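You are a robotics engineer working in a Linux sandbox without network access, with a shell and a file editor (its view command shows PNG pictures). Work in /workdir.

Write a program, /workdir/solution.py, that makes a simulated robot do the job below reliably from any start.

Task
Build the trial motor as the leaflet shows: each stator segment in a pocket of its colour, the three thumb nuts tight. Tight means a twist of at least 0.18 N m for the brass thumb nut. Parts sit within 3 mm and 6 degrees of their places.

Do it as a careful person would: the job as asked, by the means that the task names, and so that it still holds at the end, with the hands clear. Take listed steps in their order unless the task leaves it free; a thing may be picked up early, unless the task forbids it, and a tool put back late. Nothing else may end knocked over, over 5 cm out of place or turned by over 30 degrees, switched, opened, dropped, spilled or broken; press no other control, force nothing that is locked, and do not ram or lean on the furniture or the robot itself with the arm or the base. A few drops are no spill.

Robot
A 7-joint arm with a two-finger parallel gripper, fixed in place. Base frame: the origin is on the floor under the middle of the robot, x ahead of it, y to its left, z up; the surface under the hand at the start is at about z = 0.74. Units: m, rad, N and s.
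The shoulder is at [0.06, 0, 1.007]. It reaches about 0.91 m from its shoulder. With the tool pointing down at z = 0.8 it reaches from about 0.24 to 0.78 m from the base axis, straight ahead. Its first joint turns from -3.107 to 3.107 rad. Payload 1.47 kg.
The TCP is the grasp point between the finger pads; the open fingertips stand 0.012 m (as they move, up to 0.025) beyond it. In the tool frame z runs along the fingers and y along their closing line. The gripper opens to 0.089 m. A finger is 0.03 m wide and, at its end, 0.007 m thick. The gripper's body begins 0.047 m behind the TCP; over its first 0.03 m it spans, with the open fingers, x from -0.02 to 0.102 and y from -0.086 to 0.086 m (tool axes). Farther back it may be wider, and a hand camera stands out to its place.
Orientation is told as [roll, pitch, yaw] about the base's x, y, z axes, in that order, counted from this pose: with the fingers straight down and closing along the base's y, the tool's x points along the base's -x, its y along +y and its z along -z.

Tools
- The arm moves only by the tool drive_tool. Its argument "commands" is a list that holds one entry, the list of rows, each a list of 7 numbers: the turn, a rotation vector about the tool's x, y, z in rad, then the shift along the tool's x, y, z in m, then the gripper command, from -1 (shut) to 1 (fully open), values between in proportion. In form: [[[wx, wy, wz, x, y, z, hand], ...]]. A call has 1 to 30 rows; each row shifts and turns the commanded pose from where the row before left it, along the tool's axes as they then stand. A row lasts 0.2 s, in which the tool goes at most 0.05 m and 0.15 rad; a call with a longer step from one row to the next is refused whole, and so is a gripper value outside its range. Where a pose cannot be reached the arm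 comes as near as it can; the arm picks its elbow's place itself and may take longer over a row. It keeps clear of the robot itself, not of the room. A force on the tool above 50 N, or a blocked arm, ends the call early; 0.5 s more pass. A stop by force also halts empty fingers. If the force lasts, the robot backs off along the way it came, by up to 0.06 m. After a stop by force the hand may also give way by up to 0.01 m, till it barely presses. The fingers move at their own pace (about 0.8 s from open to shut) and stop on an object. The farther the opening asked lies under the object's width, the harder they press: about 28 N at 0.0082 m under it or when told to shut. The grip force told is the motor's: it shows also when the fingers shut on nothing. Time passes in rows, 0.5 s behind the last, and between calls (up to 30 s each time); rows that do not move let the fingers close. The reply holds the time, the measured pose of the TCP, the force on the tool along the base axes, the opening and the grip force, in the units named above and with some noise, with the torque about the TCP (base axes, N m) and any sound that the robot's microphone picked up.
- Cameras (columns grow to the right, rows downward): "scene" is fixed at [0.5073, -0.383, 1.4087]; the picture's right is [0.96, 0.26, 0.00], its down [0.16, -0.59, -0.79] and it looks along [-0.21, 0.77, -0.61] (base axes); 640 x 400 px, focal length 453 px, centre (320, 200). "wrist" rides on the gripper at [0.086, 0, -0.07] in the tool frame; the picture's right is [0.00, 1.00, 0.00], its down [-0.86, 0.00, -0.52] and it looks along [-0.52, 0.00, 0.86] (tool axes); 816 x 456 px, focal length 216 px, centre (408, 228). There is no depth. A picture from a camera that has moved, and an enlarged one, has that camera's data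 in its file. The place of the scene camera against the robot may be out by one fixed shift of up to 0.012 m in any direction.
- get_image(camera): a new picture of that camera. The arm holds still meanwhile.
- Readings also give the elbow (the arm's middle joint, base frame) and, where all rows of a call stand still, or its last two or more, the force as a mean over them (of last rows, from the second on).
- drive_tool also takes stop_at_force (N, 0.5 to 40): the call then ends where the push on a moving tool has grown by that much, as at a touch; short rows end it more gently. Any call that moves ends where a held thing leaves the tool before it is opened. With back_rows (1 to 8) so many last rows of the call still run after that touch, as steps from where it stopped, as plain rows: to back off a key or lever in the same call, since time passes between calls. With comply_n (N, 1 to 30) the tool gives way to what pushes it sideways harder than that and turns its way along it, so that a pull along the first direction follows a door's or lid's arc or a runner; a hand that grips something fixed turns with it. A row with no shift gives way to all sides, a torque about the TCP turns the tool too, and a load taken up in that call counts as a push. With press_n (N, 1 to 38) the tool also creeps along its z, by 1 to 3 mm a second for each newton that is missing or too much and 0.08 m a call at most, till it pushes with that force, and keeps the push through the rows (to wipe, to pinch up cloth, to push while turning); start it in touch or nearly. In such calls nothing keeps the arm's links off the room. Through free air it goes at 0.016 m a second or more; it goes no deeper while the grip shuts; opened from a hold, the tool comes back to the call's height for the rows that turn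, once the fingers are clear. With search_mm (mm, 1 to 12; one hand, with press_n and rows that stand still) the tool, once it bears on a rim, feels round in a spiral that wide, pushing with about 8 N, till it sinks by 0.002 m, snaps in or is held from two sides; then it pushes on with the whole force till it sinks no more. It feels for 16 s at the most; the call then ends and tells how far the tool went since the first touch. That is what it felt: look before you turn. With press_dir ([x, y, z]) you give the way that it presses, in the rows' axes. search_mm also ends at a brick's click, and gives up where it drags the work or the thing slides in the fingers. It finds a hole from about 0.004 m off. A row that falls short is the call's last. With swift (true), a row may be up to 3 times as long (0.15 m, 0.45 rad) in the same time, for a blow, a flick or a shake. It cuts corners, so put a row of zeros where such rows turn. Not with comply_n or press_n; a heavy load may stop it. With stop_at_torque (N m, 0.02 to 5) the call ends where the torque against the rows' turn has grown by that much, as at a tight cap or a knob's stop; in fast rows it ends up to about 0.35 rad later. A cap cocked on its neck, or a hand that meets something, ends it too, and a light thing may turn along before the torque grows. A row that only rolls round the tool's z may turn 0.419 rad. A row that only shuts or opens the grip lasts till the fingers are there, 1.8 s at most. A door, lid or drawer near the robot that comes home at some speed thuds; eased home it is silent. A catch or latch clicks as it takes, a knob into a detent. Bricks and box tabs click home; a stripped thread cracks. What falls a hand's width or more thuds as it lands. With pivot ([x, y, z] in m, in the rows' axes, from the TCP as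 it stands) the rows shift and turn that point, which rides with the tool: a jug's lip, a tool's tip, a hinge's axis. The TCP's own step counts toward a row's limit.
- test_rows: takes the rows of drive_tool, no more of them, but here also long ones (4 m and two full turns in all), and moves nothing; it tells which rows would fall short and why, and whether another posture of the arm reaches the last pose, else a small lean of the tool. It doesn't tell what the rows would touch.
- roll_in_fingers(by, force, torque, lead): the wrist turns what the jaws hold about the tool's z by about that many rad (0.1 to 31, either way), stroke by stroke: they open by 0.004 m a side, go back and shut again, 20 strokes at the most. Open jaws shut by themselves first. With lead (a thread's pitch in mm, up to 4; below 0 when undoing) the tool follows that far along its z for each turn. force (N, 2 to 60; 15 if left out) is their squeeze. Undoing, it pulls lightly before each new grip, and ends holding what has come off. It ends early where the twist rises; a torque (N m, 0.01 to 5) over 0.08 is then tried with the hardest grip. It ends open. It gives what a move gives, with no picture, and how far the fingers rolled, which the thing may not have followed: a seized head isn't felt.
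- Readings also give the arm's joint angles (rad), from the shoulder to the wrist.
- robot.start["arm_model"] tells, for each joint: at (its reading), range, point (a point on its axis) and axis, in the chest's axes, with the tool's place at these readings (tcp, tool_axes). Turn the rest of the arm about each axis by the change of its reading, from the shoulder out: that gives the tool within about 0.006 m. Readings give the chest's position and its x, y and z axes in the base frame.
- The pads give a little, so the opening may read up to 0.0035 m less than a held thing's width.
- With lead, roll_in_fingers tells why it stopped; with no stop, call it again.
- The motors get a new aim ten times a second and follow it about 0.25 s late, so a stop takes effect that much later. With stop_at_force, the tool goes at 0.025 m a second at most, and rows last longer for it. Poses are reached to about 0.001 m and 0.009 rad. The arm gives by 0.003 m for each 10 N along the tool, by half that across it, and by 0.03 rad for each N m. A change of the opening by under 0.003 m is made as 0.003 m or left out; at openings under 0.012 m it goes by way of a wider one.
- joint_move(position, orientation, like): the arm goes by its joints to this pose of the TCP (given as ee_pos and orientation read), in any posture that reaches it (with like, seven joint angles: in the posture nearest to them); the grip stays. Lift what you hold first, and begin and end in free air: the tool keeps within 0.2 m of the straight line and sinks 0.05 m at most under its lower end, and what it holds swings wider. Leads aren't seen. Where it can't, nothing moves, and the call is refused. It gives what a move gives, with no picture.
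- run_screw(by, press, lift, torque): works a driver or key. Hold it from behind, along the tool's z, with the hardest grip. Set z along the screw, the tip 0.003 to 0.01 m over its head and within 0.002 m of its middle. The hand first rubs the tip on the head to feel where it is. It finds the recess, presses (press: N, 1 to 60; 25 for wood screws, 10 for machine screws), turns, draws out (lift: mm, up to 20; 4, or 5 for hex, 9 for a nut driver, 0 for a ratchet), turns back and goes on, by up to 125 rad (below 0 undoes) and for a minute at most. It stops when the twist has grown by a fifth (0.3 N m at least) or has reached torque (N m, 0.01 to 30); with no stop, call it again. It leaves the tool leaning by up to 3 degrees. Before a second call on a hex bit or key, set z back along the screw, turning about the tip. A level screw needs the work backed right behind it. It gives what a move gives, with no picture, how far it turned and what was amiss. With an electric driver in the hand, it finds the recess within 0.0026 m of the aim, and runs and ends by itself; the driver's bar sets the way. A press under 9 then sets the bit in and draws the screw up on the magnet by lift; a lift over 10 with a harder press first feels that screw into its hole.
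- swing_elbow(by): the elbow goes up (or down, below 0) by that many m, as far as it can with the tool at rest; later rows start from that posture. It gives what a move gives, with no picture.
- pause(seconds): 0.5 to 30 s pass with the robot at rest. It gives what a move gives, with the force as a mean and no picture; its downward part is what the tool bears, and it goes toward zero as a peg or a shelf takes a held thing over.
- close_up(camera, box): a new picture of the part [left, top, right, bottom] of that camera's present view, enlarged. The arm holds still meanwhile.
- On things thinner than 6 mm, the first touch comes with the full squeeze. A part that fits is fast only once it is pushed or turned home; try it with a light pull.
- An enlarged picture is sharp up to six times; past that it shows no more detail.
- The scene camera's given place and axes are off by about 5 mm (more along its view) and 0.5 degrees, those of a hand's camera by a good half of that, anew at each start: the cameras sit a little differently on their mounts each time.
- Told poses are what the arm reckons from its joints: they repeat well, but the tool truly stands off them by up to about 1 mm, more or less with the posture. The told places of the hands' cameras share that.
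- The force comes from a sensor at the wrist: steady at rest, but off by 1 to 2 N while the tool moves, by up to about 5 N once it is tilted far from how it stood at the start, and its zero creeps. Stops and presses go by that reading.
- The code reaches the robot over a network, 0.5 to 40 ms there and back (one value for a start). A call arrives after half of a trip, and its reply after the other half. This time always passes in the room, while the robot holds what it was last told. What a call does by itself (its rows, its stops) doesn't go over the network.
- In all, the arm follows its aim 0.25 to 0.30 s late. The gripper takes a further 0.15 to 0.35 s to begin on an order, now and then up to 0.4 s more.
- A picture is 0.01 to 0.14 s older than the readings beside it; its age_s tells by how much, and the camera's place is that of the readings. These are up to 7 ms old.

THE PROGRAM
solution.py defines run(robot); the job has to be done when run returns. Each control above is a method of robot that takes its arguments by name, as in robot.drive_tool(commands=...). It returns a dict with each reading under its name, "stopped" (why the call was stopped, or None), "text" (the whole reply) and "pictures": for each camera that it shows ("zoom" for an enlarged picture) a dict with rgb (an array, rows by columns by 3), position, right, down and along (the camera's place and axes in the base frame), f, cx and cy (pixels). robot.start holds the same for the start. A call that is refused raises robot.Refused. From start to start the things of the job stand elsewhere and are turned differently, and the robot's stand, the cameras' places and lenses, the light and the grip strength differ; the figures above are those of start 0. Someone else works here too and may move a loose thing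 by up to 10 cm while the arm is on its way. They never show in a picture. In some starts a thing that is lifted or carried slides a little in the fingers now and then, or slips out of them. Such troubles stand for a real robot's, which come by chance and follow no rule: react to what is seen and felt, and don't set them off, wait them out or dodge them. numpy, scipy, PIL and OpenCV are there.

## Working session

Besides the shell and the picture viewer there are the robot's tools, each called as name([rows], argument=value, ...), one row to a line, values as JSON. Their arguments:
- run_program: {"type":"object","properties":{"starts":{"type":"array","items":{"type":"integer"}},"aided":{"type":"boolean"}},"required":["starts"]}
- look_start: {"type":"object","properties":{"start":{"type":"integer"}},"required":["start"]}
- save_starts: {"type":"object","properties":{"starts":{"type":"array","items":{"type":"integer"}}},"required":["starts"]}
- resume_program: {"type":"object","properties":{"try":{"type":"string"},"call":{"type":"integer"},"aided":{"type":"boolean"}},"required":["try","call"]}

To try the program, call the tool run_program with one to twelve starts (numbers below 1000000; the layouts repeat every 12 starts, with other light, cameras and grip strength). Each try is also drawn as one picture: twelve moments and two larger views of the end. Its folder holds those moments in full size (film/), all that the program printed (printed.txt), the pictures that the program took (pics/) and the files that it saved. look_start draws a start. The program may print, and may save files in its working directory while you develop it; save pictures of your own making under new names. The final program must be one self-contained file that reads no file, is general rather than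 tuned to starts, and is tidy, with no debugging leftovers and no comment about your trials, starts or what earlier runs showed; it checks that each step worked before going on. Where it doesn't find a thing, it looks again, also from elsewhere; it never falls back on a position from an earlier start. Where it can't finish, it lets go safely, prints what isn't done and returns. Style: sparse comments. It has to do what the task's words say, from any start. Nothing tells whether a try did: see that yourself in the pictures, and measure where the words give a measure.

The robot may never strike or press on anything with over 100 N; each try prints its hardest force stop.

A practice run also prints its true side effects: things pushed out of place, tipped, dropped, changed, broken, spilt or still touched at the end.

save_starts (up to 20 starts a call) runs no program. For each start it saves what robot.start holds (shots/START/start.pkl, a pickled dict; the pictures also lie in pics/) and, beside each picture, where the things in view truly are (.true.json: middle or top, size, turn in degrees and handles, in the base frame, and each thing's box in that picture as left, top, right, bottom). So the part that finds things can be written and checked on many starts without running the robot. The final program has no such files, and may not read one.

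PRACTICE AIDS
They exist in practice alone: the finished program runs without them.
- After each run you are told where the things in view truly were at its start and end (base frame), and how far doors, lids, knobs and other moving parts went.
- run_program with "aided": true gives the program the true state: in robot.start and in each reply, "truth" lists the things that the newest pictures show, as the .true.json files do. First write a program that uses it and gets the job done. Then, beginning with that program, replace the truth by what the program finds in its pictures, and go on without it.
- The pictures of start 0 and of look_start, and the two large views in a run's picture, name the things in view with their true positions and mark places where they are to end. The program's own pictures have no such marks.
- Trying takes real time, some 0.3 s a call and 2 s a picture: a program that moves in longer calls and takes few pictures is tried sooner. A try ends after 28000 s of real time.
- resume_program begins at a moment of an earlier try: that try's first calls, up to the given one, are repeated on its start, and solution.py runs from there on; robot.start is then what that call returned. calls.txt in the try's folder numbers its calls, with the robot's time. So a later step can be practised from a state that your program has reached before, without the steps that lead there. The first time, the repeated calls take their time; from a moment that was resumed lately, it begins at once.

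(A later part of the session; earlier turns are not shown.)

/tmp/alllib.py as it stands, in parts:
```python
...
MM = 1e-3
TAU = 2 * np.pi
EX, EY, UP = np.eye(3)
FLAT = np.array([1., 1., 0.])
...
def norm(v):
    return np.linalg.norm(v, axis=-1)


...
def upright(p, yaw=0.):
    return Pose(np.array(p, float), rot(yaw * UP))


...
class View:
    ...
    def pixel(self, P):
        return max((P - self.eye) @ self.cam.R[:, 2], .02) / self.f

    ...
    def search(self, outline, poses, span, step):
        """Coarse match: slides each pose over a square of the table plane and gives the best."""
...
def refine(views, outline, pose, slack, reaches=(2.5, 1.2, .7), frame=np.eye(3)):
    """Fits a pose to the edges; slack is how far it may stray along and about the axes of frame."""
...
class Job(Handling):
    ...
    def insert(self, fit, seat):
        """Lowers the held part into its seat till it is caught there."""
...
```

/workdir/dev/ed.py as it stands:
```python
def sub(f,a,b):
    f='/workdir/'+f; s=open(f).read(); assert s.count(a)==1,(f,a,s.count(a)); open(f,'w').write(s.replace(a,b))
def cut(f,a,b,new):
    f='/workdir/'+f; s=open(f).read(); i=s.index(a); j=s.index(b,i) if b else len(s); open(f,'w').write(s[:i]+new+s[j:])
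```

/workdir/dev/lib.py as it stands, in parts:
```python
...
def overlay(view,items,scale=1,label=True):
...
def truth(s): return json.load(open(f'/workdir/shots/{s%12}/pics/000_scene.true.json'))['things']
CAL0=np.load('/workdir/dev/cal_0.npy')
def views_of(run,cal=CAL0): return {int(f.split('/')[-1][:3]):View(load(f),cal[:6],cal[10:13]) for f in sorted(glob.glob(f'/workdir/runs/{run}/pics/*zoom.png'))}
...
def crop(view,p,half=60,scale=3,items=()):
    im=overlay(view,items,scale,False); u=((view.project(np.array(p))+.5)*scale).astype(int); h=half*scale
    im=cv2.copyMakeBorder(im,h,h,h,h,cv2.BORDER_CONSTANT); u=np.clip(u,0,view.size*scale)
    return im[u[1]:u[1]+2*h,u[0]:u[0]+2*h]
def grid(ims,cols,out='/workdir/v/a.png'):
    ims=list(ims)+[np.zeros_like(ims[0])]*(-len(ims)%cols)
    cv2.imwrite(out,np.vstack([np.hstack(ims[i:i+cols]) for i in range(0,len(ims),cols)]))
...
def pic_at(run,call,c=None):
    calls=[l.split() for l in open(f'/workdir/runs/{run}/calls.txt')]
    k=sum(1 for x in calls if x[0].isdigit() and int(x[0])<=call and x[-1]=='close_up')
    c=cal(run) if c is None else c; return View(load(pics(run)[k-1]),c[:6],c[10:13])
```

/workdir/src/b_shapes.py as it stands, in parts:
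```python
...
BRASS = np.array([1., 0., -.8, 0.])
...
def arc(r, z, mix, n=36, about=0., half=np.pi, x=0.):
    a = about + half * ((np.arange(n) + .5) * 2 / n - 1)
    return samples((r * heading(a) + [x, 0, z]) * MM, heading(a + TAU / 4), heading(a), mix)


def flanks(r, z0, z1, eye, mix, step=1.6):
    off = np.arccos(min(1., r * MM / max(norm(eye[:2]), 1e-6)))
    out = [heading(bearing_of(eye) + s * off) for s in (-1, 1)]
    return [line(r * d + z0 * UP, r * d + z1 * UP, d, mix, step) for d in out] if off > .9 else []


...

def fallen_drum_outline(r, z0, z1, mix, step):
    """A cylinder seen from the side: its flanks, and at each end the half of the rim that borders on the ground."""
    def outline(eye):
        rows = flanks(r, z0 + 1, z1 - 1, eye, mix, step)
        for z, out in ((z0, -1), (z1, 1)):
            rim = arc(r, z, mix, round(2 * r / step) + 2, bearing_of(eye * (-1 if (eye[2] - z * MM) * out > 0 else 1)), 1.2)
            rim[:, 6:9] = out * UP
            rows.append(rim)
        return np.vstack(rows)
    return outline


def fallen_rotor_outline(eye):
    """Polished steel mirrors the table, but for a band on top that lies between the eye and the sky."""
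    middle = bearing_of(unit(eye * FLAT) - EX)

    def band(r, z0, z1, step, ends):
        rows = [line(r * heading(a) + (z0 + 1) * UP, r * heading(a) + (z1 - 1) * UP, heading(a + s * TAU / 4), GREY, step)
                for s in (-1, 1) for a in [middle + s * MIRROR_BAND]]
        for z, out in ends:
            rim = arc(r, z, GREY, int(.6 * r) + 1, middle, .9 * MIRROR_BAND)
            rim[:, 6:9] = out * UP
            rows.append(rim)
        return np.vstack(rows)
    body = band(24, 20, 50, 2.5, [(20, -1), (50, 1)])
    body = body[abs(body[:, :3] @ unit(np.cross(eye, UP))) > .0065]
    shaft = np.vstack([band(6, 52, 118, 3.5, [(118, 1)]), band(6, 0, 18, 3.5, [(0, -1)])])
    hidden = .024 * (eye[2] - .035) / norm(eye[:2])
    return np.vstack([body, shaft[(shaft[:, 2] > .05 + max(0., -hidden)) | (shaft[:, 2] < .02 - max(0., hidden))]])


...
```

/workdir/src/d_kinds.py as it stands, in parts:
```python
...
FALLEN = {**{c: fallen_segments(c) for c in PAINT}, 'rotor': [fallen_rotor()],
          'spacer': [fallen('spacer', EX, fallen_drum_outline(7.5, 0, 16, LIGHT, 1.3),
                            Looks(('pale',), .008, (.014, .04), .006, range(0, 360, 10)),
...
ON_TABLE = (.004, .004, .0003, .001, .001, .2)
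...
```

View /workdir/v/a.png

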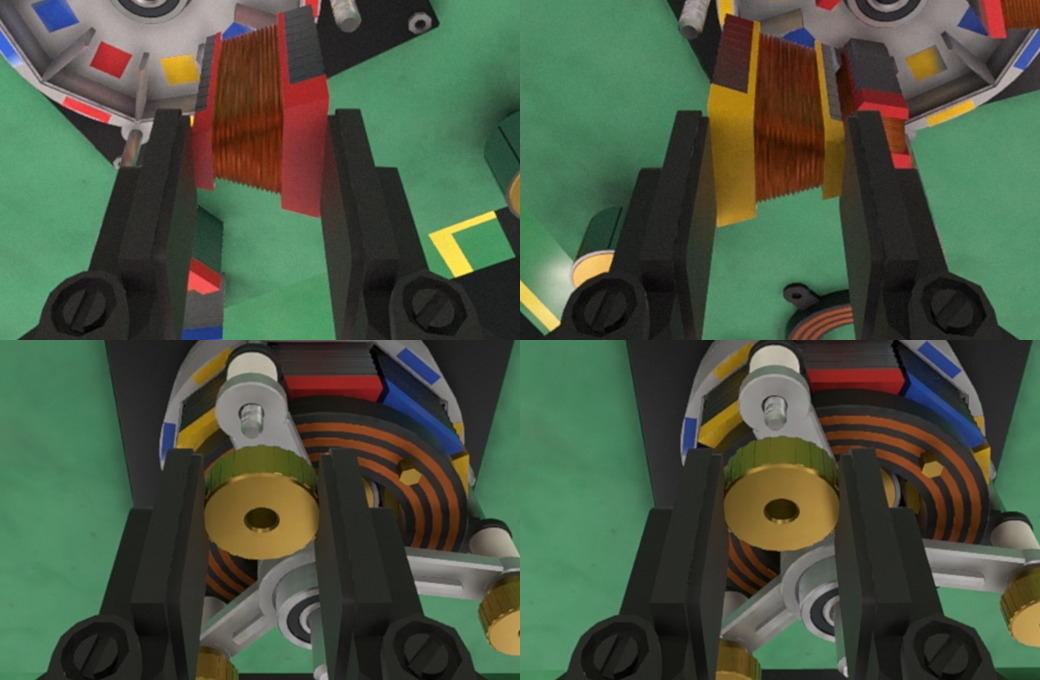

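```bash
cd /workdir && python3 - <<'E'
import sys; sys.path.insert(0,'/workdir/dev')
from ed import *
cut('src/b_shapes.py','def fallen_drum_outline(','def fallen_rotor_outline','''def behind_drum(P, eye, r, z0, z1):
    d = eye - P
    t0, t1 = np.sort((np.array([[z0 + .3], [z1 - .3]]) * MM - P[:, 2]) / (d[:, 2] + 1e-12), 0).clip(0, 1)
    t = np.clip(-(P * d * FLAT).sum(1) / (d * d * FLAT).sum(1).clip(1e-12), t0, t1)
    return (t1 > t0) & (norm((P + t[:, None] * d) * FLAT) < (r - .3) * MM)


def turned_outline(drums, bore, mix, step=1.5):
    """The outline from any side of a part that is a stack of drums, each given by its radius and its two ends."""
    def outline(eye):
        rows = []
        for r, z0, z1 in drums:
            rows += flanks(r, z0 + .5, z1 - .5, eye, mix, step)
            for z, out in ((z0, -1), (z1, 1)):
                rim = arc(r, z, mix, round(TAU * r / step))
                side, face = ((eye - rim[:, :3]) * rim[:, 6:9]).sum(1) > 0, (eye[2] - z * MM) * out > 0
                if abs(eye[2] - z * MM) < .5 * norm(eye):
                    rim[:, 6:9] = out * UP * (-1 if face else 1) * (-1 if face else 1)
                rows.append(rim[side != face] if not face or r == max(drums)[0] else rim)
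                if face and z in (drums[0][1], drums[-1][2]) and abs(eye[2] - z * MM) > .4 * norm(eye):
                    rows.append(arc(bore, z, -mix, round(TAU * bore / step)))
        rows = np.vstack(rows)
        return rows[~np.any([behind_drum(rows[:, :3], eye, *d) for d in drums], 0)]
    return outline


''')
E
cat > dev/t9.py <<'E'
from lib import *
ims=[]
vs=[(pic_at('023_start11',582),[.718,.066,.74]),(pic_at('023_start11',568),[.795,-.006,.74]),(pic_at('023_start11',542),[.79,-.005,.74])]
vs+=[(pic_at('023_start11',c),[.348,.565,.74]) for c in (618,)]
for v,p in vs:
    p=np.array(p); im=crop(v,p+.008*UP,int(.022/v.pixel(p)),8); ims.append(cv2.resize(im,(300,300)))
for c in (589,593):
    v=pic_at('023_start11',c); ims.append(cv2.resize(overlay(v,[])[100:350,283:533],(300,300)))
v=pic_at('023_start11',544); p=np.array([.551,.082,.74]); ims.append(cv2.resize(crop(v,p+.008*UP,int(.022/v.pixel(p)),8),(300,300)))
v=pic_at('023_start11',542); ims.append(cv2.resize(crop(v,p+.008*UP,int(.022/v.pixel(p)),8),(300,300)))
grid(ims,4)
for r in (6,6.5,7,7.5,8):
  for zc in (6,7,8,9):
    ol=turned_outline([(13.2,0,15.6-zc),(r,15.6-zc,15.6)],3.35,BRASS)
    def ol2(e):
        x=ol(e); x[norm(x[:,:2])<.009,9:]=0; return x
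    out=[]
    for v,p in vs:
        s,pose=v.search(ol2,[upright(p)],.006,.001); out.append(refine([v],ol2,pose,ON_TABLE)[0])
    print(r,zc,np.array(out))
E
cd dev; sed -i 's/fallen_drum_outline(7.5, 0, 16, LIGHT, 1.3)/turned_outline([(7.5, 0, 16)], 3.6, LIGHT, 1.3)/' ../src/d_kinds.py; python3 t9.py
```

```text
6 6 [0.56 0.49 0.44 0.53]
6 7 [0.52 0.4  0.38 0.51]
6 8 [0.36 0.41 0.49 0.31]
6 9 [0.35 0.45 0.69 0.4 ]
6.5 6 [0.53 0.23 0.56 0.51]
6.5 7 [0.51 0.39 0.54 0.5 ]
6.5 8 [0.32 0.43 0.61 0.3 ]
6.5 9 [0.31 0.44 0.69 0.39]
7 6 [0.58 0.56 0.67 0.58]
7 7 [0.13 0.44 0.72 0.58]
7 8 [0.45 0.47 0.67 0.41]
7 9 [0.28 0.44 0.75 0.27]
7.5 6 [0.72 0.21 0.8  0.72]
7.5 7 [0.74 0.52 0.75 0.76]
7.5 8 [0.52 0.48 0.79 0.51]
7.5 9 [0.45 0.48 0.66 0.45]
8 6 [0.7  0.78 0.81 0.71]
8 7 [0.58 0.72 0.8  0.62]
8 8 [0.49 0.62 0.74 0.48]
8 9 [0.58 0.49 0.64 0.54]
```

View /workdir/v/a.png

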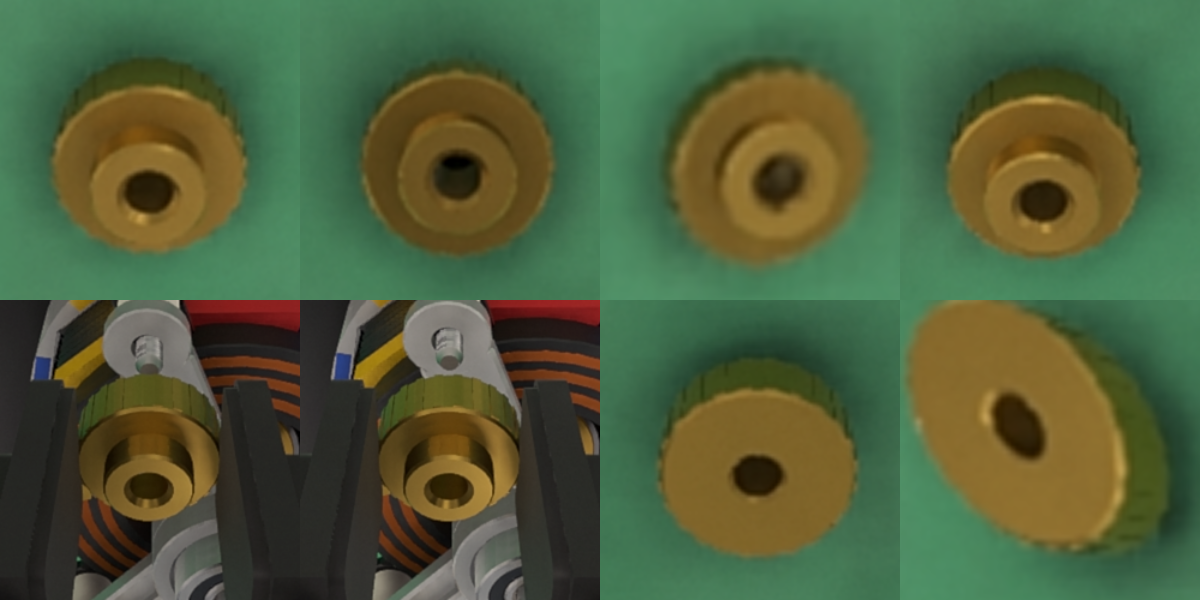

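```bash
cd /workdir; wc -l src/*.py dev/*.py dev/*.sh
```

```text
    85 src/a_head.py
   289 src/b_shapes.py
   191 src/c_view.py
   227 src/d_kinds.py
    51 src/e_calib.py
   169 src/f_arm.py
   302 src/g_bench.py
   212 src/h_handling.py
   245 src/z_job.py
    78 dev/arm1.py
    33 dev/ba1.py
    33 dev/ba2.py
    54 dev/base0.py
    20 dev/e1.py
    21 dev/e2.py
    23 dev/e3.py
    12 dev/e4.py
     4 dev/ed.py
    17 dev/leaf.py
    51 dev/lib.py
    96 dev/log.py
     8 dev/m1.py
     8 dev/m2.py
    22 dev/m3.py
    13 dev/mont.py
    89 dev/p0.py
    14 dev/p1.py
    17 dev/reach.py
    14 dev/shots.py
    12 dev/t1.py
    14 dev/t2.py
    12 dev/t3.py
    24 dev/t4.py
    41 dev/t5.py
    12 dev/t6.py
    15 dev/t7.py
    12 dev/t8.py
    20 dev/t9.py
    82 dev/vis0.py
     5 dev/build.sh
     3 dev/ev.sh
     5 dev/resume.sh
  2655 total
```

```bash
cd /workdir; cat src/a_head.py src/b_shapes.py src/c_view.py
```

```text
"""Builds the trial motor step by step as its leaflet shows, guided by the wrist camera and by touch."""
from dataclasses import dataclass, replace

import cv2
import numpy as np
from scipy.ndimage import gaussian_filter1d, maximum_filter1d
from scipy.optimize import least_squares
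from scipy.spatial import ConvexHull, cKDTree
from scipy.spatial.distance import cdist
from scipy.spatial.transform import Rotation

MM = 1e-3
TAU = 2 * np.pi
EX, EY, UP = np.eye(3)
FLAT = np.array([1., 1., 0.])
DOWN = np.diag([-1., 1., -1.])
TABLE_GUESS = .74
CAMERA_AT = np.array([.086, 0., -.07])


class Trouble(Exception):
    """A step did not work out."""


def rot(v):
    return Rotation.from_rotvec(np.asarray(v, float)).as_matrix()


def rotvec(R):
    return Rotation.from_matrix(R).as_rotvec()


def norm(v):
    return np.linalg.norm(v, axis=-1)


def unit(v):
    return v / np.maximum(norm(v), 1e-12)[..., None]


def wrap(a, period=TAU):
    return (a + period / 2) % period - period / 2


def heading(a):
    return np.stack([np.cos(a), np.sin(a), np.zeros_like(a, float)], -1)


def bearing_of(v):
    return np.arctan2(v[1], v[0])


@dataclass
class Pose:
    p: np.ndarray
    R: np.ndarray

    def __matmul__(self, other):
        return Pose(self.p + self.R @ other.p, self.R @ other.R)

    def __call__(self, points):
        return np.asarray(points) @ self.R.T + self.p

    def __add__(self, shift):
        return Pose(self.p + shift, self.R)

    def inv(self):
        return Pose(-self.R.T @ self.p, self.R.T)

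    @property
    def yaw(self):
        return bearing_of(self.R[:, 0])

    @property
    def tilt(self):
        return np.arccos(min(1., abs(self.R[2, 2])))


def upright(p, yaw=0.):
    return Pose(np.array(p, float), rot(yaw * UP))


ORIGIN = upright([0, 0, 0])


# ---------------------------------------------------------------- outlines of the parts
# An outline has a row for each edge sample: point, tangent, outward direction, and the mix of
# (red, green, blue, chroma) that is higher inside than outside; all zero takes either sense.

ANY = np.zeros(4)
LIGHT = np.array([.4, .2, .4, 0.])
GREY = np.array([.9, -.6, .4, -.5])
VIVID = np.array([0., 0., 0., 1.])
BRASS = np.array([1., 0., -.8, 0.])
PAINT = {'red': np.array([.8, -1., .2, 0.]), 'yellow': np.array([.4, .5, -.9, 0.]),
         'blue': np.array([-.5, -.4, .9, 0.])}
MIRROR_BAND = .85
STUD_RADIUS = .067
POCKET_RADIUS = .0409
THIRDS, NINTHS = np.arange(3) * TAU / 3, np.arange(9) * TAU / 9
LEAFLET_WIDTH, LEAFLET_LENGTH, LEAFLET_SLOPE = .42, .297, np.radians(62)


def samples(P, T, N, mix):
    return np.hstack([np.broadcast_to(x, (len(P), x.shape[-1])) for x in (P, T, N, mix)])


def line(a, b, outward, mix, step=1.6):
    a, b = np.array(a) * MM, np.array(b) * MM
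    n = max(2, round(norm(b - a) / step / MM))
    return samples(a + np.outer((np.arange(n) + .7) / (n + .4), b - a), unit(b - a), np.array(outward, float), mix)


def polygon(corners, z, mix, step=1.6):
    c = np.c_[corners, np.full(len(corners), z)]
    return np.vstack([line(a, b, unit(np.cross(b - a, UP)), mix, step) for a, b in zip(c, np.roll(c, -1, 0))])


def arc(r, z, mix, n=36, about=0., half=np.pi, x=0.):
    a = about + half * ((np.arange(n) + .5) * 2 / n - 1)
    return samples((r * heading(a) + [x, 0, z]) * MM, heading(a + TAU / 4), heading(a), mix)


def flanks(r, z0, z1, eye, mix, step=1.6):
    off = np.arccos(min(1., r * MM / max(norm(eye[:2]), 1e-6)))
    out = [heading(bearing_of(eye) + s * off) for s in (-1, 1)]
    return [line(r * d + z0 * UP, r * d + z1 * UP, d, mix, step) for d in out] if off > .9 else []


def moved(rows, pose):
    return np.hstack([pose(rows[:, :3]), rows[:, 3:6] @ pose.R.T, rows[:, 6:9] @ pose.R.T, rows[:, 9:]])


def turned(rows, a):
    return moved(rows, upright([0, 0, 0], a))


def unhidden(rows, eye, r, top):
    """Drops the samples that lie behind a cylinder round the part's axis."""
    P = rows[:, :3]
    d = (eye - P) * (np.maximum(top * MM - P[:, 2], 0) / np.maximum(eye[2] - P[:, 2], 1e-6))[:, None]
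    t = np.clip(-(P * d * FLAT).sum(1) / np.maximum((d * d * FLAT).sum(1), 1e-12), 0, 1)
    return rows[(norm((P + t[:, None] * d) * FLAT) > r * MM) | (P[:, 2] >= top * MM)]


def half_width(y):
    return 13.25 + .364 * y


def segment_outline(colour):
    mix = PAINT[colour]
    caps = [[(-half_width(a), a), (half_width(a), a), (half_width(b), b), (-half_width(b), b)]
            for a, b in ((5.2, 15), (-15, -10.5))]
    tops = [polygon(c, 44, mix) for c in caps]

    def outline(eye):
        rows = list(tops)
        for s in (-1, 1):
            if (eye - [s * .01325, 0, 0]) @ [s * .94, -.342, 0] > .3 * norm(eye - .04 * UP):
                for a, b in ((7, 15), (-15, -12.2)):
                    for z, m in ((36, mix), (0, ANY)):
                        rows.append(line([s * half_width(a), a, z], [s * half_width(b), b, z], -UP, m))
                for y, out in ((6.7, 1), (-12, -1)):
                    rows.append(line([s * half_width(y), y, 2], [s * half_width(y), y, 35], out * EY, mix, 4))
        return np.vstack(rows)
    return outline


class Wedge:
    """A block of a segment, with the edges of its faces; the faces named in joined lie against other blocks."""
    FACES = {'in': (0, 1, 5, 4), 'out': (2, 3, 7, 6), 'left': (3, 0, 4, 7), 'right': (1, 2, 6, 5),
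             'foot': (3, 2, 1, 0), 'top': (4, 5, 6, 7)}

    def __init__(self, ys, zs, mix, joined=(), inset=0., step=2.):
        corners = np.array([(s * (half_width(y) - inset), y, z) for z in zs
                            for s, y in ((-1, ys[0]), (1, ys[0]), (1, ys[1]), (-1, ys[1]))])
        faces = list(self.FACES.values())
        self.normals = np.array([unit(np.cross(*np.diff(corners[list(f[:3])], axis=0))) for f in faces])
        self.levels = (self.normals * corners[[f[0] for f in faces]]).sum(1) * MM
        self.free = np.array([name not in joined for name in self.FACES])
        rows, self.sides = [], []
        for i, face in enumerate(faces):
            for a, b in zip(face, face[1:] + face[:1]):
                j = next(k for k, other in enumerate(faces) if k != i and a in other and b in other)
                if mix.any() or self.free[j]:
                    rows.append(line(corners[a], corners[b], unit(np.cross(corners[b] - corners[a], self.normals[i])), mix, step))
                    self.sides += [(i, j)] * len(rows[-1])
        self.rows, self.sides = np.vstack(rows), np.array(self.sides)

    def outline(self, eye):
        facing = self.normals @ eye - self.levels
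        front = self.free & (facing > .12 * norm(eye))
        return self.rows[front[self.sides[:, 0]] & ~front[self.sides[:, 1]]]

    def hides(self, P, eye):
        rate = (eye - P) @ self.normals.T
        t = (self.levels - .3 * MM - P @ self.normals.T) / (rate + 1e-12)
        return np.where(rate < 0, t, 0).max(1) < np.where(rate > 0, t, 1).min(1)


def fallen_segment_outline(colour):
    mix = PAINT[colour]
    blocks = [Wedge((5.2, 15), (36, 44), mix, ['foot']), Wedge((-15, -10.5), (36, 44), mix, ['foot']),
              Wedge((5.2, 6.7), (0, 36), mix, ['top', 'out'], step=4), Wedge((-12, -10.5), (0, 36), mix, ['top', 'in'], step=4),
              Wedge((6.7, 15), (0, 36), ANY, ['top', 'in'], step=3), Wedge((-15, -12), (0, 36), ANY, ['top', 'out'], step=3)]
    coil = Wedge((-10.5, 5.2), (3, 41), ANY, inset=1.5)

    def outline(eye):
        rows = np.vstack([b.outline(eye) for b in blocks])
        return rows[~np.any([b.hides(rows[:, :3], eye) for b in blocks + [coil]], 0)]
    return outline


def bearing_outline(eye):
    return np.vstack([arc(13.1, 16, -LIGHT, 48), arc(8.8, 16, LIGHT, 28),
                      arc(15.8, 15.8, GREY, 20, bearing_of(-eye), 1.5)])


def spacer_outline(eye):
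    near, steep = bearing_of(eye), norm(eye[:2]) < .012
    rows = [arc(7.4, 15.6, LIGHT, 22, near + np.pi, 1.5), arc(3.6, 14.7, -LIGHT, 8, near + np.pi, 1.2),
            arc(7.45, 15.6 if steep else .4, LIGHT, 22, near, 1.4)]
    return np.vstack(rows + flanks(7.5, 1, 15, eye, LIGHT, 2.5))


def nut_outline(eye):
    return np.vstack([arc(13.2, 15.6, BRASS, 26, bearing_of(-eye), 1.6), arc(12.9, 15.6, BRASS, 14, bearing_of(eye), 1.4),
                      arc(3.35, 15.2, -BRASS, 14)])


def rotor_outline(eye):
    disc = unhidden(arc(22.5, 50, BRASS, 64), eye, 7, 118)
    over = min(110., 50 + 15 * max(eye[2] - .05, .01) / max(norm(eye[:2]), .01))
    return np.vstack([disc, arc(5.1, 118, ANY, 10, bearing_of(-eye), 1.5)]
                     + flanks(6, 51, over, eye, -BRASS, max(2., (over - 50) / 8)))


def behind_drum(P, eye, r, z0, z1):
    d = eye - P
    t0, t1 = np.sort((np.array([[z0 + .3], [z1 - .3]]) * MM - P[:, 2]) / (d[:, 2] + 1e-12), 0).clip(0, 1)
    t = np.clip(-(P * d * FLAT).sum(1) / (d * d * FLAT).sum(1).clip(1e-12), t0, t1)
    return (t1 > t0) & (norm((P + t[:, None] * d) * FLAT) < (r - .3) * MM)


def turned_outline(drums, bore, mix, step=1.5):
    """The outline from any side of a part that is a stack of drums, each given by its radius and its two ends."""
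    def outline(eye):
        rows = []
        for r, z0, z1 in drums:
            rows += flanks(r, z0 + .5, z1 - .5, eye, mix, step)
            for z, out in ((z0, -1), (z1, 1)):
                rim = arc(r, z, mix, round(TAU * r / step))
                side, face = ((eye - rim[:, :3]) * rim[:, 6:9]).sum(1) > 0, (eye[2] - z * MM) * out > 0
                if abs(eye[2] - z * MM) < .5 * norm(eye):
                    rim[:, 6:9] = out * UP * (-1 if face else 1) * (-1 if face else 1)
                rows.append(rim[side != face] if not face or r == max(drums)[0] else rim)
                if face and z in (drums[0][1], drums[-1][2]) and abs(eye[2] - z * MM) > .4 * norm(eye):
                    rows.append(arc(bore, z, -mix, round(TAU * bore / step)))
        rows = np.vstack(rows)
        return rows[~np.any([behind_drum(rows[:, :3], eye, *d) for d in drums], 0)]
    return outline


def fallen_rotor_outline(eye):
    """Polished steel mirrors the table, but for a band on top that lies between the eye and the sky."""
    middle = bearing_of(unit(eye * FLAT) - EX)

    def band(r, z0, z1, step, ends):
        rows = [line(r * heading(a) + (z0 + 1) * UP, r * heading(a) + (z1 - 1) * UP, heading(a + s * TAU / 4), GREY, step)
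                for s in (-1, 1) for a in [middle + s * MIRROR_BAND]]
        for z, out in ends:
            rim = arc(r, z, GREY, int(.6 * r) + 1, middle, .9 * MIRROR_BAND)
            rim[:, 6:9] = out * UP
            rows.append(rim)
        return np.vstack(rows)
    body = band(24, 20, 50, 2.5, [(20, -1), (50, 1)])
    body = body[abs(body[:, :3] @ unit(np.cross(eye, UP))) > .0065]
    shaft = np.vstack([band(6, 52, 118, 3.5, [(118, 1)]), band(6, 0, 18, 3.5, [(0, -1)])])
    hidden = .024 * (eye[2] - .035) / norm(eye[:2])
    return np.vstack([body, shaft[(shaft[:, 2] > .05 + max(0., -hidden)) | (shaft[:, 2] < .02 - max(0., hidden))]])


def silhouette(r, height, eye, mix, n, half=np.pi, hole=False):
    """The edge of a plate round a stud's place, which is its top edge on the far side."""
    rows = arc(r, 0, mix, n, 0, half, STUD_RADIUS / MM)
    rows[:, 2] = height * MM * ((((eye - rows[:, :3]) * rows[:, 6:9]).sum(1) < 0) != hole)
    return rows


def thrice(third, eye):
    return np.vstack([turned(third(rot(-a * UP) @ eye), a) for a in THIRDS])


def ring_outline(eye):
    tracks = [arc(r + 1.56 * s, 11.1, s * BRASS, 5, 0, .85) for r in (35.9, 41.9, 47.9) for s in (-1, 1)]
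    post = turned(arc(3.25, 16.9, np.array([0., 1., -.3, 0.]), 12, x=42), TAU / 6)
    rows = thrice(lambda e: np.vstack(tracks + [post, silhouette(9, 3.3, e, np.array([0., -1., 0., 0.]), 12, 2.)]), eye)
    return unhidden(rows, eye, 53, 11)


def shield_outline(eye):
    def arm(e):
        sides = [line([27, 8 * s, z], [55, 8 * s, z], s * EY, GREY, 5) for s in (-1, 1) for z in [6 * (s * e[1] < .008)]]
        return np.vstack(sides + [silhouette(9.75, 5.9, e, GREY, 16, 2.),
                                  arc(3.5, 6, -LIGHT, 8, bearing_of(e - STUD_RADIUS * EX), 1.5, STUD_RADIUS / MM)])
    far = bearing_of(-eye)
    return np.vstack([unhidden(thrice(arm, eye), eye, 22, 18), arc(22, 17.6, LIGHT, 12, far, 1.3),
                      arc(17.5, 18, ANY, 12, far + np.pi, 1.2), arc(16.45, 16.7, ANY, 12, far, 1.2)])


def black_square(half, z):
    """The edges of a plate that lie on the far side, where its top borders on the table."""
    rows = polygon(half * np.array([(-1, -1), (1, -1), (1, 1), (-1, 1)]), z, np.array([0., -1., 0., 0.]), 6)
    return lambda eye: rows[((eye - rows[:, :3]) * rows[:, 6:9]).sum(1) < 0]


plate_outline, stand_base_outline = black_square(90, 10), black_square(35, 5)


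def stand_outline(eye):
    return np.vstack([arc(22, 27.5, LIGHT, 30, bearing_of(-eye), 1.6), arc(6.9, 27, -LIGHT, 12), stand_base_outline(eye)])


RIM_MARKS = np.vstack([turned(polygon([(58.1, -10), (63, -10), (63, 10), (58.1, 10)], 44.3, VIVID, 4), k * TAU / 9)
                       for k in range(9)])
FLOOR_MARKS = np.vstack([turned(polygon([(36.1, -6.9), (49.8, -6.9), (49.8, 6.9), (36.1, 6.9)], 30.3, VIVID, 5), k * TAU / 9)
                         for k in range(9)])


def housing_outline(eye):
    P = FLOOR_MARKS[:, :3]
    at_rim = P + (eye - P) * (.044 - P[:, 2:]) / (eye[2] - P[:, 2:])
    clear = (norm(at_rim[:, :2]) < .055) & (norm((at_rim - P)[:, :2]) < .009)
    return np.vstack([RIM_MARKS, FLOOR_MARKS[clear], arc(64.1, 44, LIGHT, 40, bearing_of(-eye), 1.4)])


def stud_outline(eye):
    return thrice(lambda e: np.vstack([arc(6.5, 43, LIGHT, 12, 0, 1.2, 67), arc(2, 108.5, ANY, 6, x=67)]), eye)


LEAFLET_RISE = LEAFLET_LENGTH * np.array([0, np.cos(LEAFLET_SLOPE), np.sin(LEAFLET_SLOPE)])
LEAFLET_EDGE = np.vstack([line(-LEAFLET_WIDTH / 2 / MM * EX, LEAFLET_WIDTH / 2 / MM * EX, -EY, GREY, 15)]
                         + [line(x * EX, x * EX + .4 * LEAFLET_RISE / MM, np.sign(x) * EX, GREY, 15)
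                            for x in (-LEAFLET_WIDTH / 2 / MM, LEAFLET_WIDTH / 2 / MM)])


# ---------------------------------------------------------------- the room that things take, as surface points

def drum(r, z0, z1, x=0., hollow=0.):
    circles = [(q, z1) for q in np.arange(r, hollow, -4)] + [(r, z) for z in np.arange(z0, z1, 6)]
    return np.vstack([arc(q, z, ANY, 4 * int(.36 * q + 1), x=x)[:, :3] for q, z in circles])


def sheet(corner, a, b, step):
    u, v = np.meshgrid(*(np.linspace(0, 1, int(norm(np.array(e)) / step) + 2) for e in (a, b)))
    return (np.array(corner) + np.outer(u, a) + np.outer(v, b)) * MM


def threefold(points):
    return np.vstack([points @ rot(a * UP).T for a in THIRDS])


SEGMENT_BODY = np.array([(u * half_width(y), y, z) for y in np.linspace(-15, 15, 8) for u in np.linspace(-1, 1, 8)
                         for z in np.linspace(0, 44, 9) if abs(u) == 1 or abs(y) == 15 or z in (0, 44)]) * MM
RING_BODY = np.vstack([drum(53, 0, 11, hollow=28), threefold(drum(9, 0, 4, 67)), threefold(drum(3.3, 11, 17, -42))])
SHIELD_BODY = np.vstack([drum(22, 0, 18), threefold(np.vstack([
    drum(9.8, 0, 6, 67), sheet([22, -8, 6], 36 * EX, 16 * EY, 5), sheet([22, -2, 11], 22 * EX, 4 * EY, 5)]))])
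HOUSING_BODY = np.vstack([drum(64, 10, 44, hollow=55), threefold(drum(3, 44, 108.5, 67)), threefold(drum(6.5, 25, 43, 67))])
ROTOR_BODY = np.vstack([drum(6, 0, 118), drum(24, 20, 50), drum(24, 20, 20)])
STAND_BODY = np.vstack([drum(22, 5, 28), sheet([-35, -35, 7], 70 * EX, 70 * EY, 5)])
PLATE_BODY = sheet([-90, -90, 10], 180 * EX, 180 * EY, 6)
LEAFLET_BODY = sheet(-LEAFLET_WIDTH / 2 / MM * EX, LEAFLET_WIDTH / MM * EX, LEAFLET_RISE / MM, 9)


# ---------------------------------------------------------------- pictures

class View:
    """A picture with its camera, corrected for the mount's error and the colour cast."""

    def __init__(self, pic, mount=np.zeros(6), gain=1.):
        self.img = pic['rgb']
        self.size = np.array(self.img.shape[1::-1])
        self.f, self.c = pic['f'], np.array([pic['cx'], pic['cy']]) - .5
        u, _, v = np.linalg.svd(np.array([pic['right'], pic['down'], pic['along']]).T)
        self.told = Pose(np.array(pic['position'], float), u @ v)
        self.screens = ()
        self.remount(mount)
        self.recolour(gain)

    def recolour(self, gain):
        rgb = self.img[..., :3] * np.float32(gain)
        self.img = np.dstack([rgb, np.ptp(rgb, axis=2)]).astype(np.float32)
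        self.masks = classify(self.img)

    def remount(self, mount):
        self.cam = self.told @ Pose(mount[:3], rot(mount[3:6]))
        self.eye = self.cam.p

    def project(self, P):
        q = (P - self.eye) @ self.cam.R
        return self.f * q[..., :2] / np.maximum(q[..., 2:], 1e-3) + self.c

    def at_height(self, uv, z):
        uv = np.asarray(uv, float)
        d = np.concatenate([(uv - self.c) / self.f, np.ones(uv.shape[:-1] + (1,))], -1) @ self.cam.R.T
        return self.eye + d * (z - self.eye[2]) / np.minimum(d[..., 2:], -.05)

    def pixel(self, P):
        return max((P - self.eye) @ self.cam.R[:, 2], .02) / self.f

    def colours(self, uv, img=None):
        m = uv.reshape(-1, uv.shape[-2], 2).astype(np.float32)
        out = cv2.remap(self.img if img is None else img, m, None, cv2.INTER_LINEAR, borderMode=cv2.BORDER_REPLICATE)
        return out.reshape(*uv.shape[:-1], -1)

    def shows(self, P, margin=3):
        """Which points lie in the picture and not behind the hand."""
        uv = self.project(P)
        ok = ((uv > margin) & (uv < self.size - 1 - margin)).all(-1)
        for frame, lo, hi in self.screens:
            e = frame(self.eye)
            d = frame(P) - e + 1e-12
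            a, b = (lo - e) / d, (hi - e) / d
            enter, leave = np.minimum(a, b).max(-1), np.maximum(a, b).min(-1)
            ok &= (enter > leave) | (enter > 1) | (leave < 0)
        return ok

    def place(self, outline, pose):
        rows = outline(pose.inv()(self.eye))
        P = pose(rows[:, :3])
        uv = self.project(P)
        t = unit(self.project(P + 1e-4 * rows[:, 3:6] @ pose.R.T) - uv)
        n = t[:, ::-1] * [1, -1]
        n *= np.sign(((self.project(P + 1e-4 * rows[:, 6:9] @ pose.R.T) - uv) * n).sum(1) + 1e-12)[:, None]
        return rows, P, uv, n

    def search(self, outline, poses, span, step):
        """Coarse match: slides each pose over a square of the table plane and gives the best."""
        g = np.arange(-span, span + step / 2, step)
        shifts = np.stack(np.meshgrid(g, g, [0.]), -1).reshape(-1, 3)
        gap = max(1.2, .8 * step / self.pixel(poses[0].p))
        img = cv2.GaussianBlur(self.img, (0, 0), gap / 2) if gap > 2 else self.img
        best = (-1., poses[0])
        for pose in poses:
            rows, P, uv, n = self.place(outline, pose)
            keep = np.flatnonzero(self.shows(P))[::1 + len(P) // 130]
            if len(keep) < 8:
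                continue
            at, mix = self.project(P[keep] + shifts[:, None]), rows[keep, 9:]
            d = self.colours(at - gap * n[keep], img) - self.colours(at + gap * n[keep], img)
            score = np.tanh(contrast(d, mix) / 30).sum(1) / max(len(keep), .6 * min(len(P), 130))
            if score.max() > best[0]:
                best = (score.max(), pose + shifts[score.argmax()])
        return best

    def stands_out(self, outline, pose):
        """The share of an outline that has grey just inside and the table just outside."""
        _, P, uv, n = self.place(outline, pose)
        step = n * .003 / self.pixel(pose.p)
        inside, outside = (self.colours(uv + s * step, self.masks[m].astype(np.float32))[:, 0] for s, m in ((-1, 'neutral'), (1, 'table')))
        shown = self.shows(P)
        return (inside * outside)[shown].sum() / max(shown.sum(), .8 * len(P))

    def edges(self, outline, pose, reach):
        """Finds the picture's edge across each visible sample."""
        rows, P, uv, n = self.place(outline, pose)
        total, keep = len(P), self.shows(P)
        rows, uv, n = rows[keep], uv[keep], n[keep]
        if len(uv) < 8:
            return None
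        reach = max(1.5, reach / self.pixel(pose.p))
        s = np.arange(-np.ceil(reach) - 3, np.ceil(reach) + 3.1, .5)
        across = uv[:, None] + s[:, None] * n[:, None]
        profile = sum(self.colours(across + k * (n[:, ::-1] * [1, -1])[:, None]) for k in (-1.2, 0, 1.2)) / 3
        drop = -6 * gaussian_filter1d(profile, 1.8, axis=1, order=1, mode='nearest')
        force = contrast(drop.transpose(1, 0, 2), rows[:, 9:]).T
        peak = (force >= np.roll(force, 1, 1)) & (force > np.roll(force, -1, 1)) & (force > 7) & (abs(s) <= reach)
        i = (peak * np.sqrt(abs(force)) * np.exp(-(s / reach) ** 2)).argmax(1).clip(1, len(s) - 2)
        k = np.arange(len(i))
        a, b, c = force[k, i - 1], force[k, i], force[k, i + 1]
        offset = s[i] + .25 * np.clip((a - c) / np.minimum(a - 2 * b + c, -1e-6), -2, 2)
        ok = peak[k, i]
        return rows[ok, :3], (uv + offset[:, None] * n)[ok], n[ok], max(len(uv), .45 * total)


def contrast(d, mix):
    signed = (d * mix).sum(-1)
    return signed if mix.any(1).all() else np.where(mix.any(1), signed, .6 * norm(d[..., :3]))


def refine(views, outline, pose, slack, reaches=(2.5, 1.2, .7), frame=np.eye(3)):
    """Fits a pose to the edges; slack is how far it may stray along and about the axes of frame."""
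    start, x, slack, score = pose, np.zeros(6), np.array(slack, float), 0.
    for reach in reaches:
        found = [(v, e) for v in views for e in [v.edges(outline, pose, reach * MM)] if e and len(e[0]) > 5]
        if not found:
            return 0., pose
        for _ in range(4):
            H, g, hits = np.eye(6), -x, 0
            for view, (P, uv, n, _) in found:
                W = pose(P)
                q = (W - view.eye) @ view.cam.R
                miss = ((uv - view.project(W)) * n).sum(1)
                grad = np.c_[n, -(n * q[:, :2]).sum(1) / q[:, 2]] * (view.f / q[:, 2:]) @ view.cam.R.T
                J = np.hstack([grad @ frame, np.cross(W - pose.p, grad) @ frame]) * slack
                fine = max(.7, .3 * MM / view.pixel(pose.p))
                scale = max(.6 * fine, reach * MM / view.pixel(pose.p) / 3.5)
                w = 1 / (1 + (miss / scale) ** 2) ** 2 / fine ** 2
                H, g = H + J.T @ (J * w[:, None]), g + J.T @ (w * miss)
                hits += (abs(miss) < 1.3 * fine).sum()
            x = x + np.linalg.solve(H, g)
            pose = Pose(start.p + frame @ (x * slack)[:3], rot(frame @ (x * slack)[3:]) @ start.R)
        score = hits / sum(e[3] for _, e in found)
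    return score, pose


def classify(img):
    r, g, b, chroma = np.moveaxis(img, -1, 0)
    top = np.maximum(np.maximum(r, g), b)
    green = (g > 1.18 * r) & (g > 1.08 * b)
    warm = (r > 60) & (r > .98 * g) & (g - b > .15 * r)
    return {'table': green, 'other': ~green,
            'red': (r > 60) & (g < .52 * r) & (abs(g - b) < .15 * r),
            'blue': (b > 60) & (b > 1.45 * r) & (b > 1.2 * g),
            'yellow': warm & (g > .58 * r) & (g - b > .26 * r),
            'copper': warm & (g < .62 * r),
            'pale': ~green & (chroma < .24 * top) & (top > 105),
            'neutral': ~green & (chroma < .24 * top + 6)}


def blobs(view, mask, z):
    """Gives the middle, the deepest point and the length of each patch, taken to lie at height z."""
    out = []
    for contour in cv2.findContours(mask.astype(np.uint8), cv2.RETR_LIST, cv2.CHAIN_APPROX_NONE)[0]:
        if len(contour) < 10 or cv2.contourArea(contour, True) > -12:
            continue
        P = view.at_height(contour[:, 0], z)
        (x, y), r = cv2.minEnclosingCircle(P[:, :2].astype(np.float32) * 1000)
        corner = contour[:, 0].min(0) - 1
        filled = np.zeros((np.ptp(contour[:, 0], axis=0) + 3)[::-1], np.uint8)
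        cv2.drawContours(filled, [contour - corner], 0, 1, -1)
        deepest = cv2.minMaxLoc(cv2.distanceTransform(filled, cv2.DIST_L2, 5))[3] + corner
        out.append((np.array([x * MM, y * MM, z]), view.at_height(deepest, z), 2 * r * MM))
    return out


def novelty(before, now, z, wanted):
    """The pixels of the largest thing that has appeared between two pictures from one place."""
    pixels = np.stack(np.meshgrid(*map(np.arange, now.size)), -1)
    P = now.at_height(pixels, z)
    old, new = (cv2.GaussianBlur(img[..., :3], (0, 0), 1.2) for img in (before.colours(before.project(P)), now.img))
    small, large = np.ones((3, 3), np.uint8), np.ones((9, 9), np.uint8)
    change = np.maximum(new - cv2.dilate(old, small, iterations=2), cv2.erode(old, small, iterations=2) - new).max(-1)
    mask = (change > 18) & ~now.masks['table'] & wanted(P) & now.shows(P) & before.shows(P)
    mask = cv2.morphologyEx(mask.astype(np.uint8), cv2.MORPH_OPEN, small)
    labels = cv2.connectedComponents(cv2.dilate(mask, large, iterations=2))[1] * mask
    return pixels[labels == 1 + np.bincount(labels.ravel(), minlength=2)[1:].argmax()]


def level_of(pixels, view, other, levels):
    """The height at which a patch of one picture looks most like the other picture."""
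    seen = view.colours(pixels)
    return min(levels, key=lambda z: np.minimum(norm(other.colours(other.project(view.at_height(pixels, z))) - seen), 60).mean())
```

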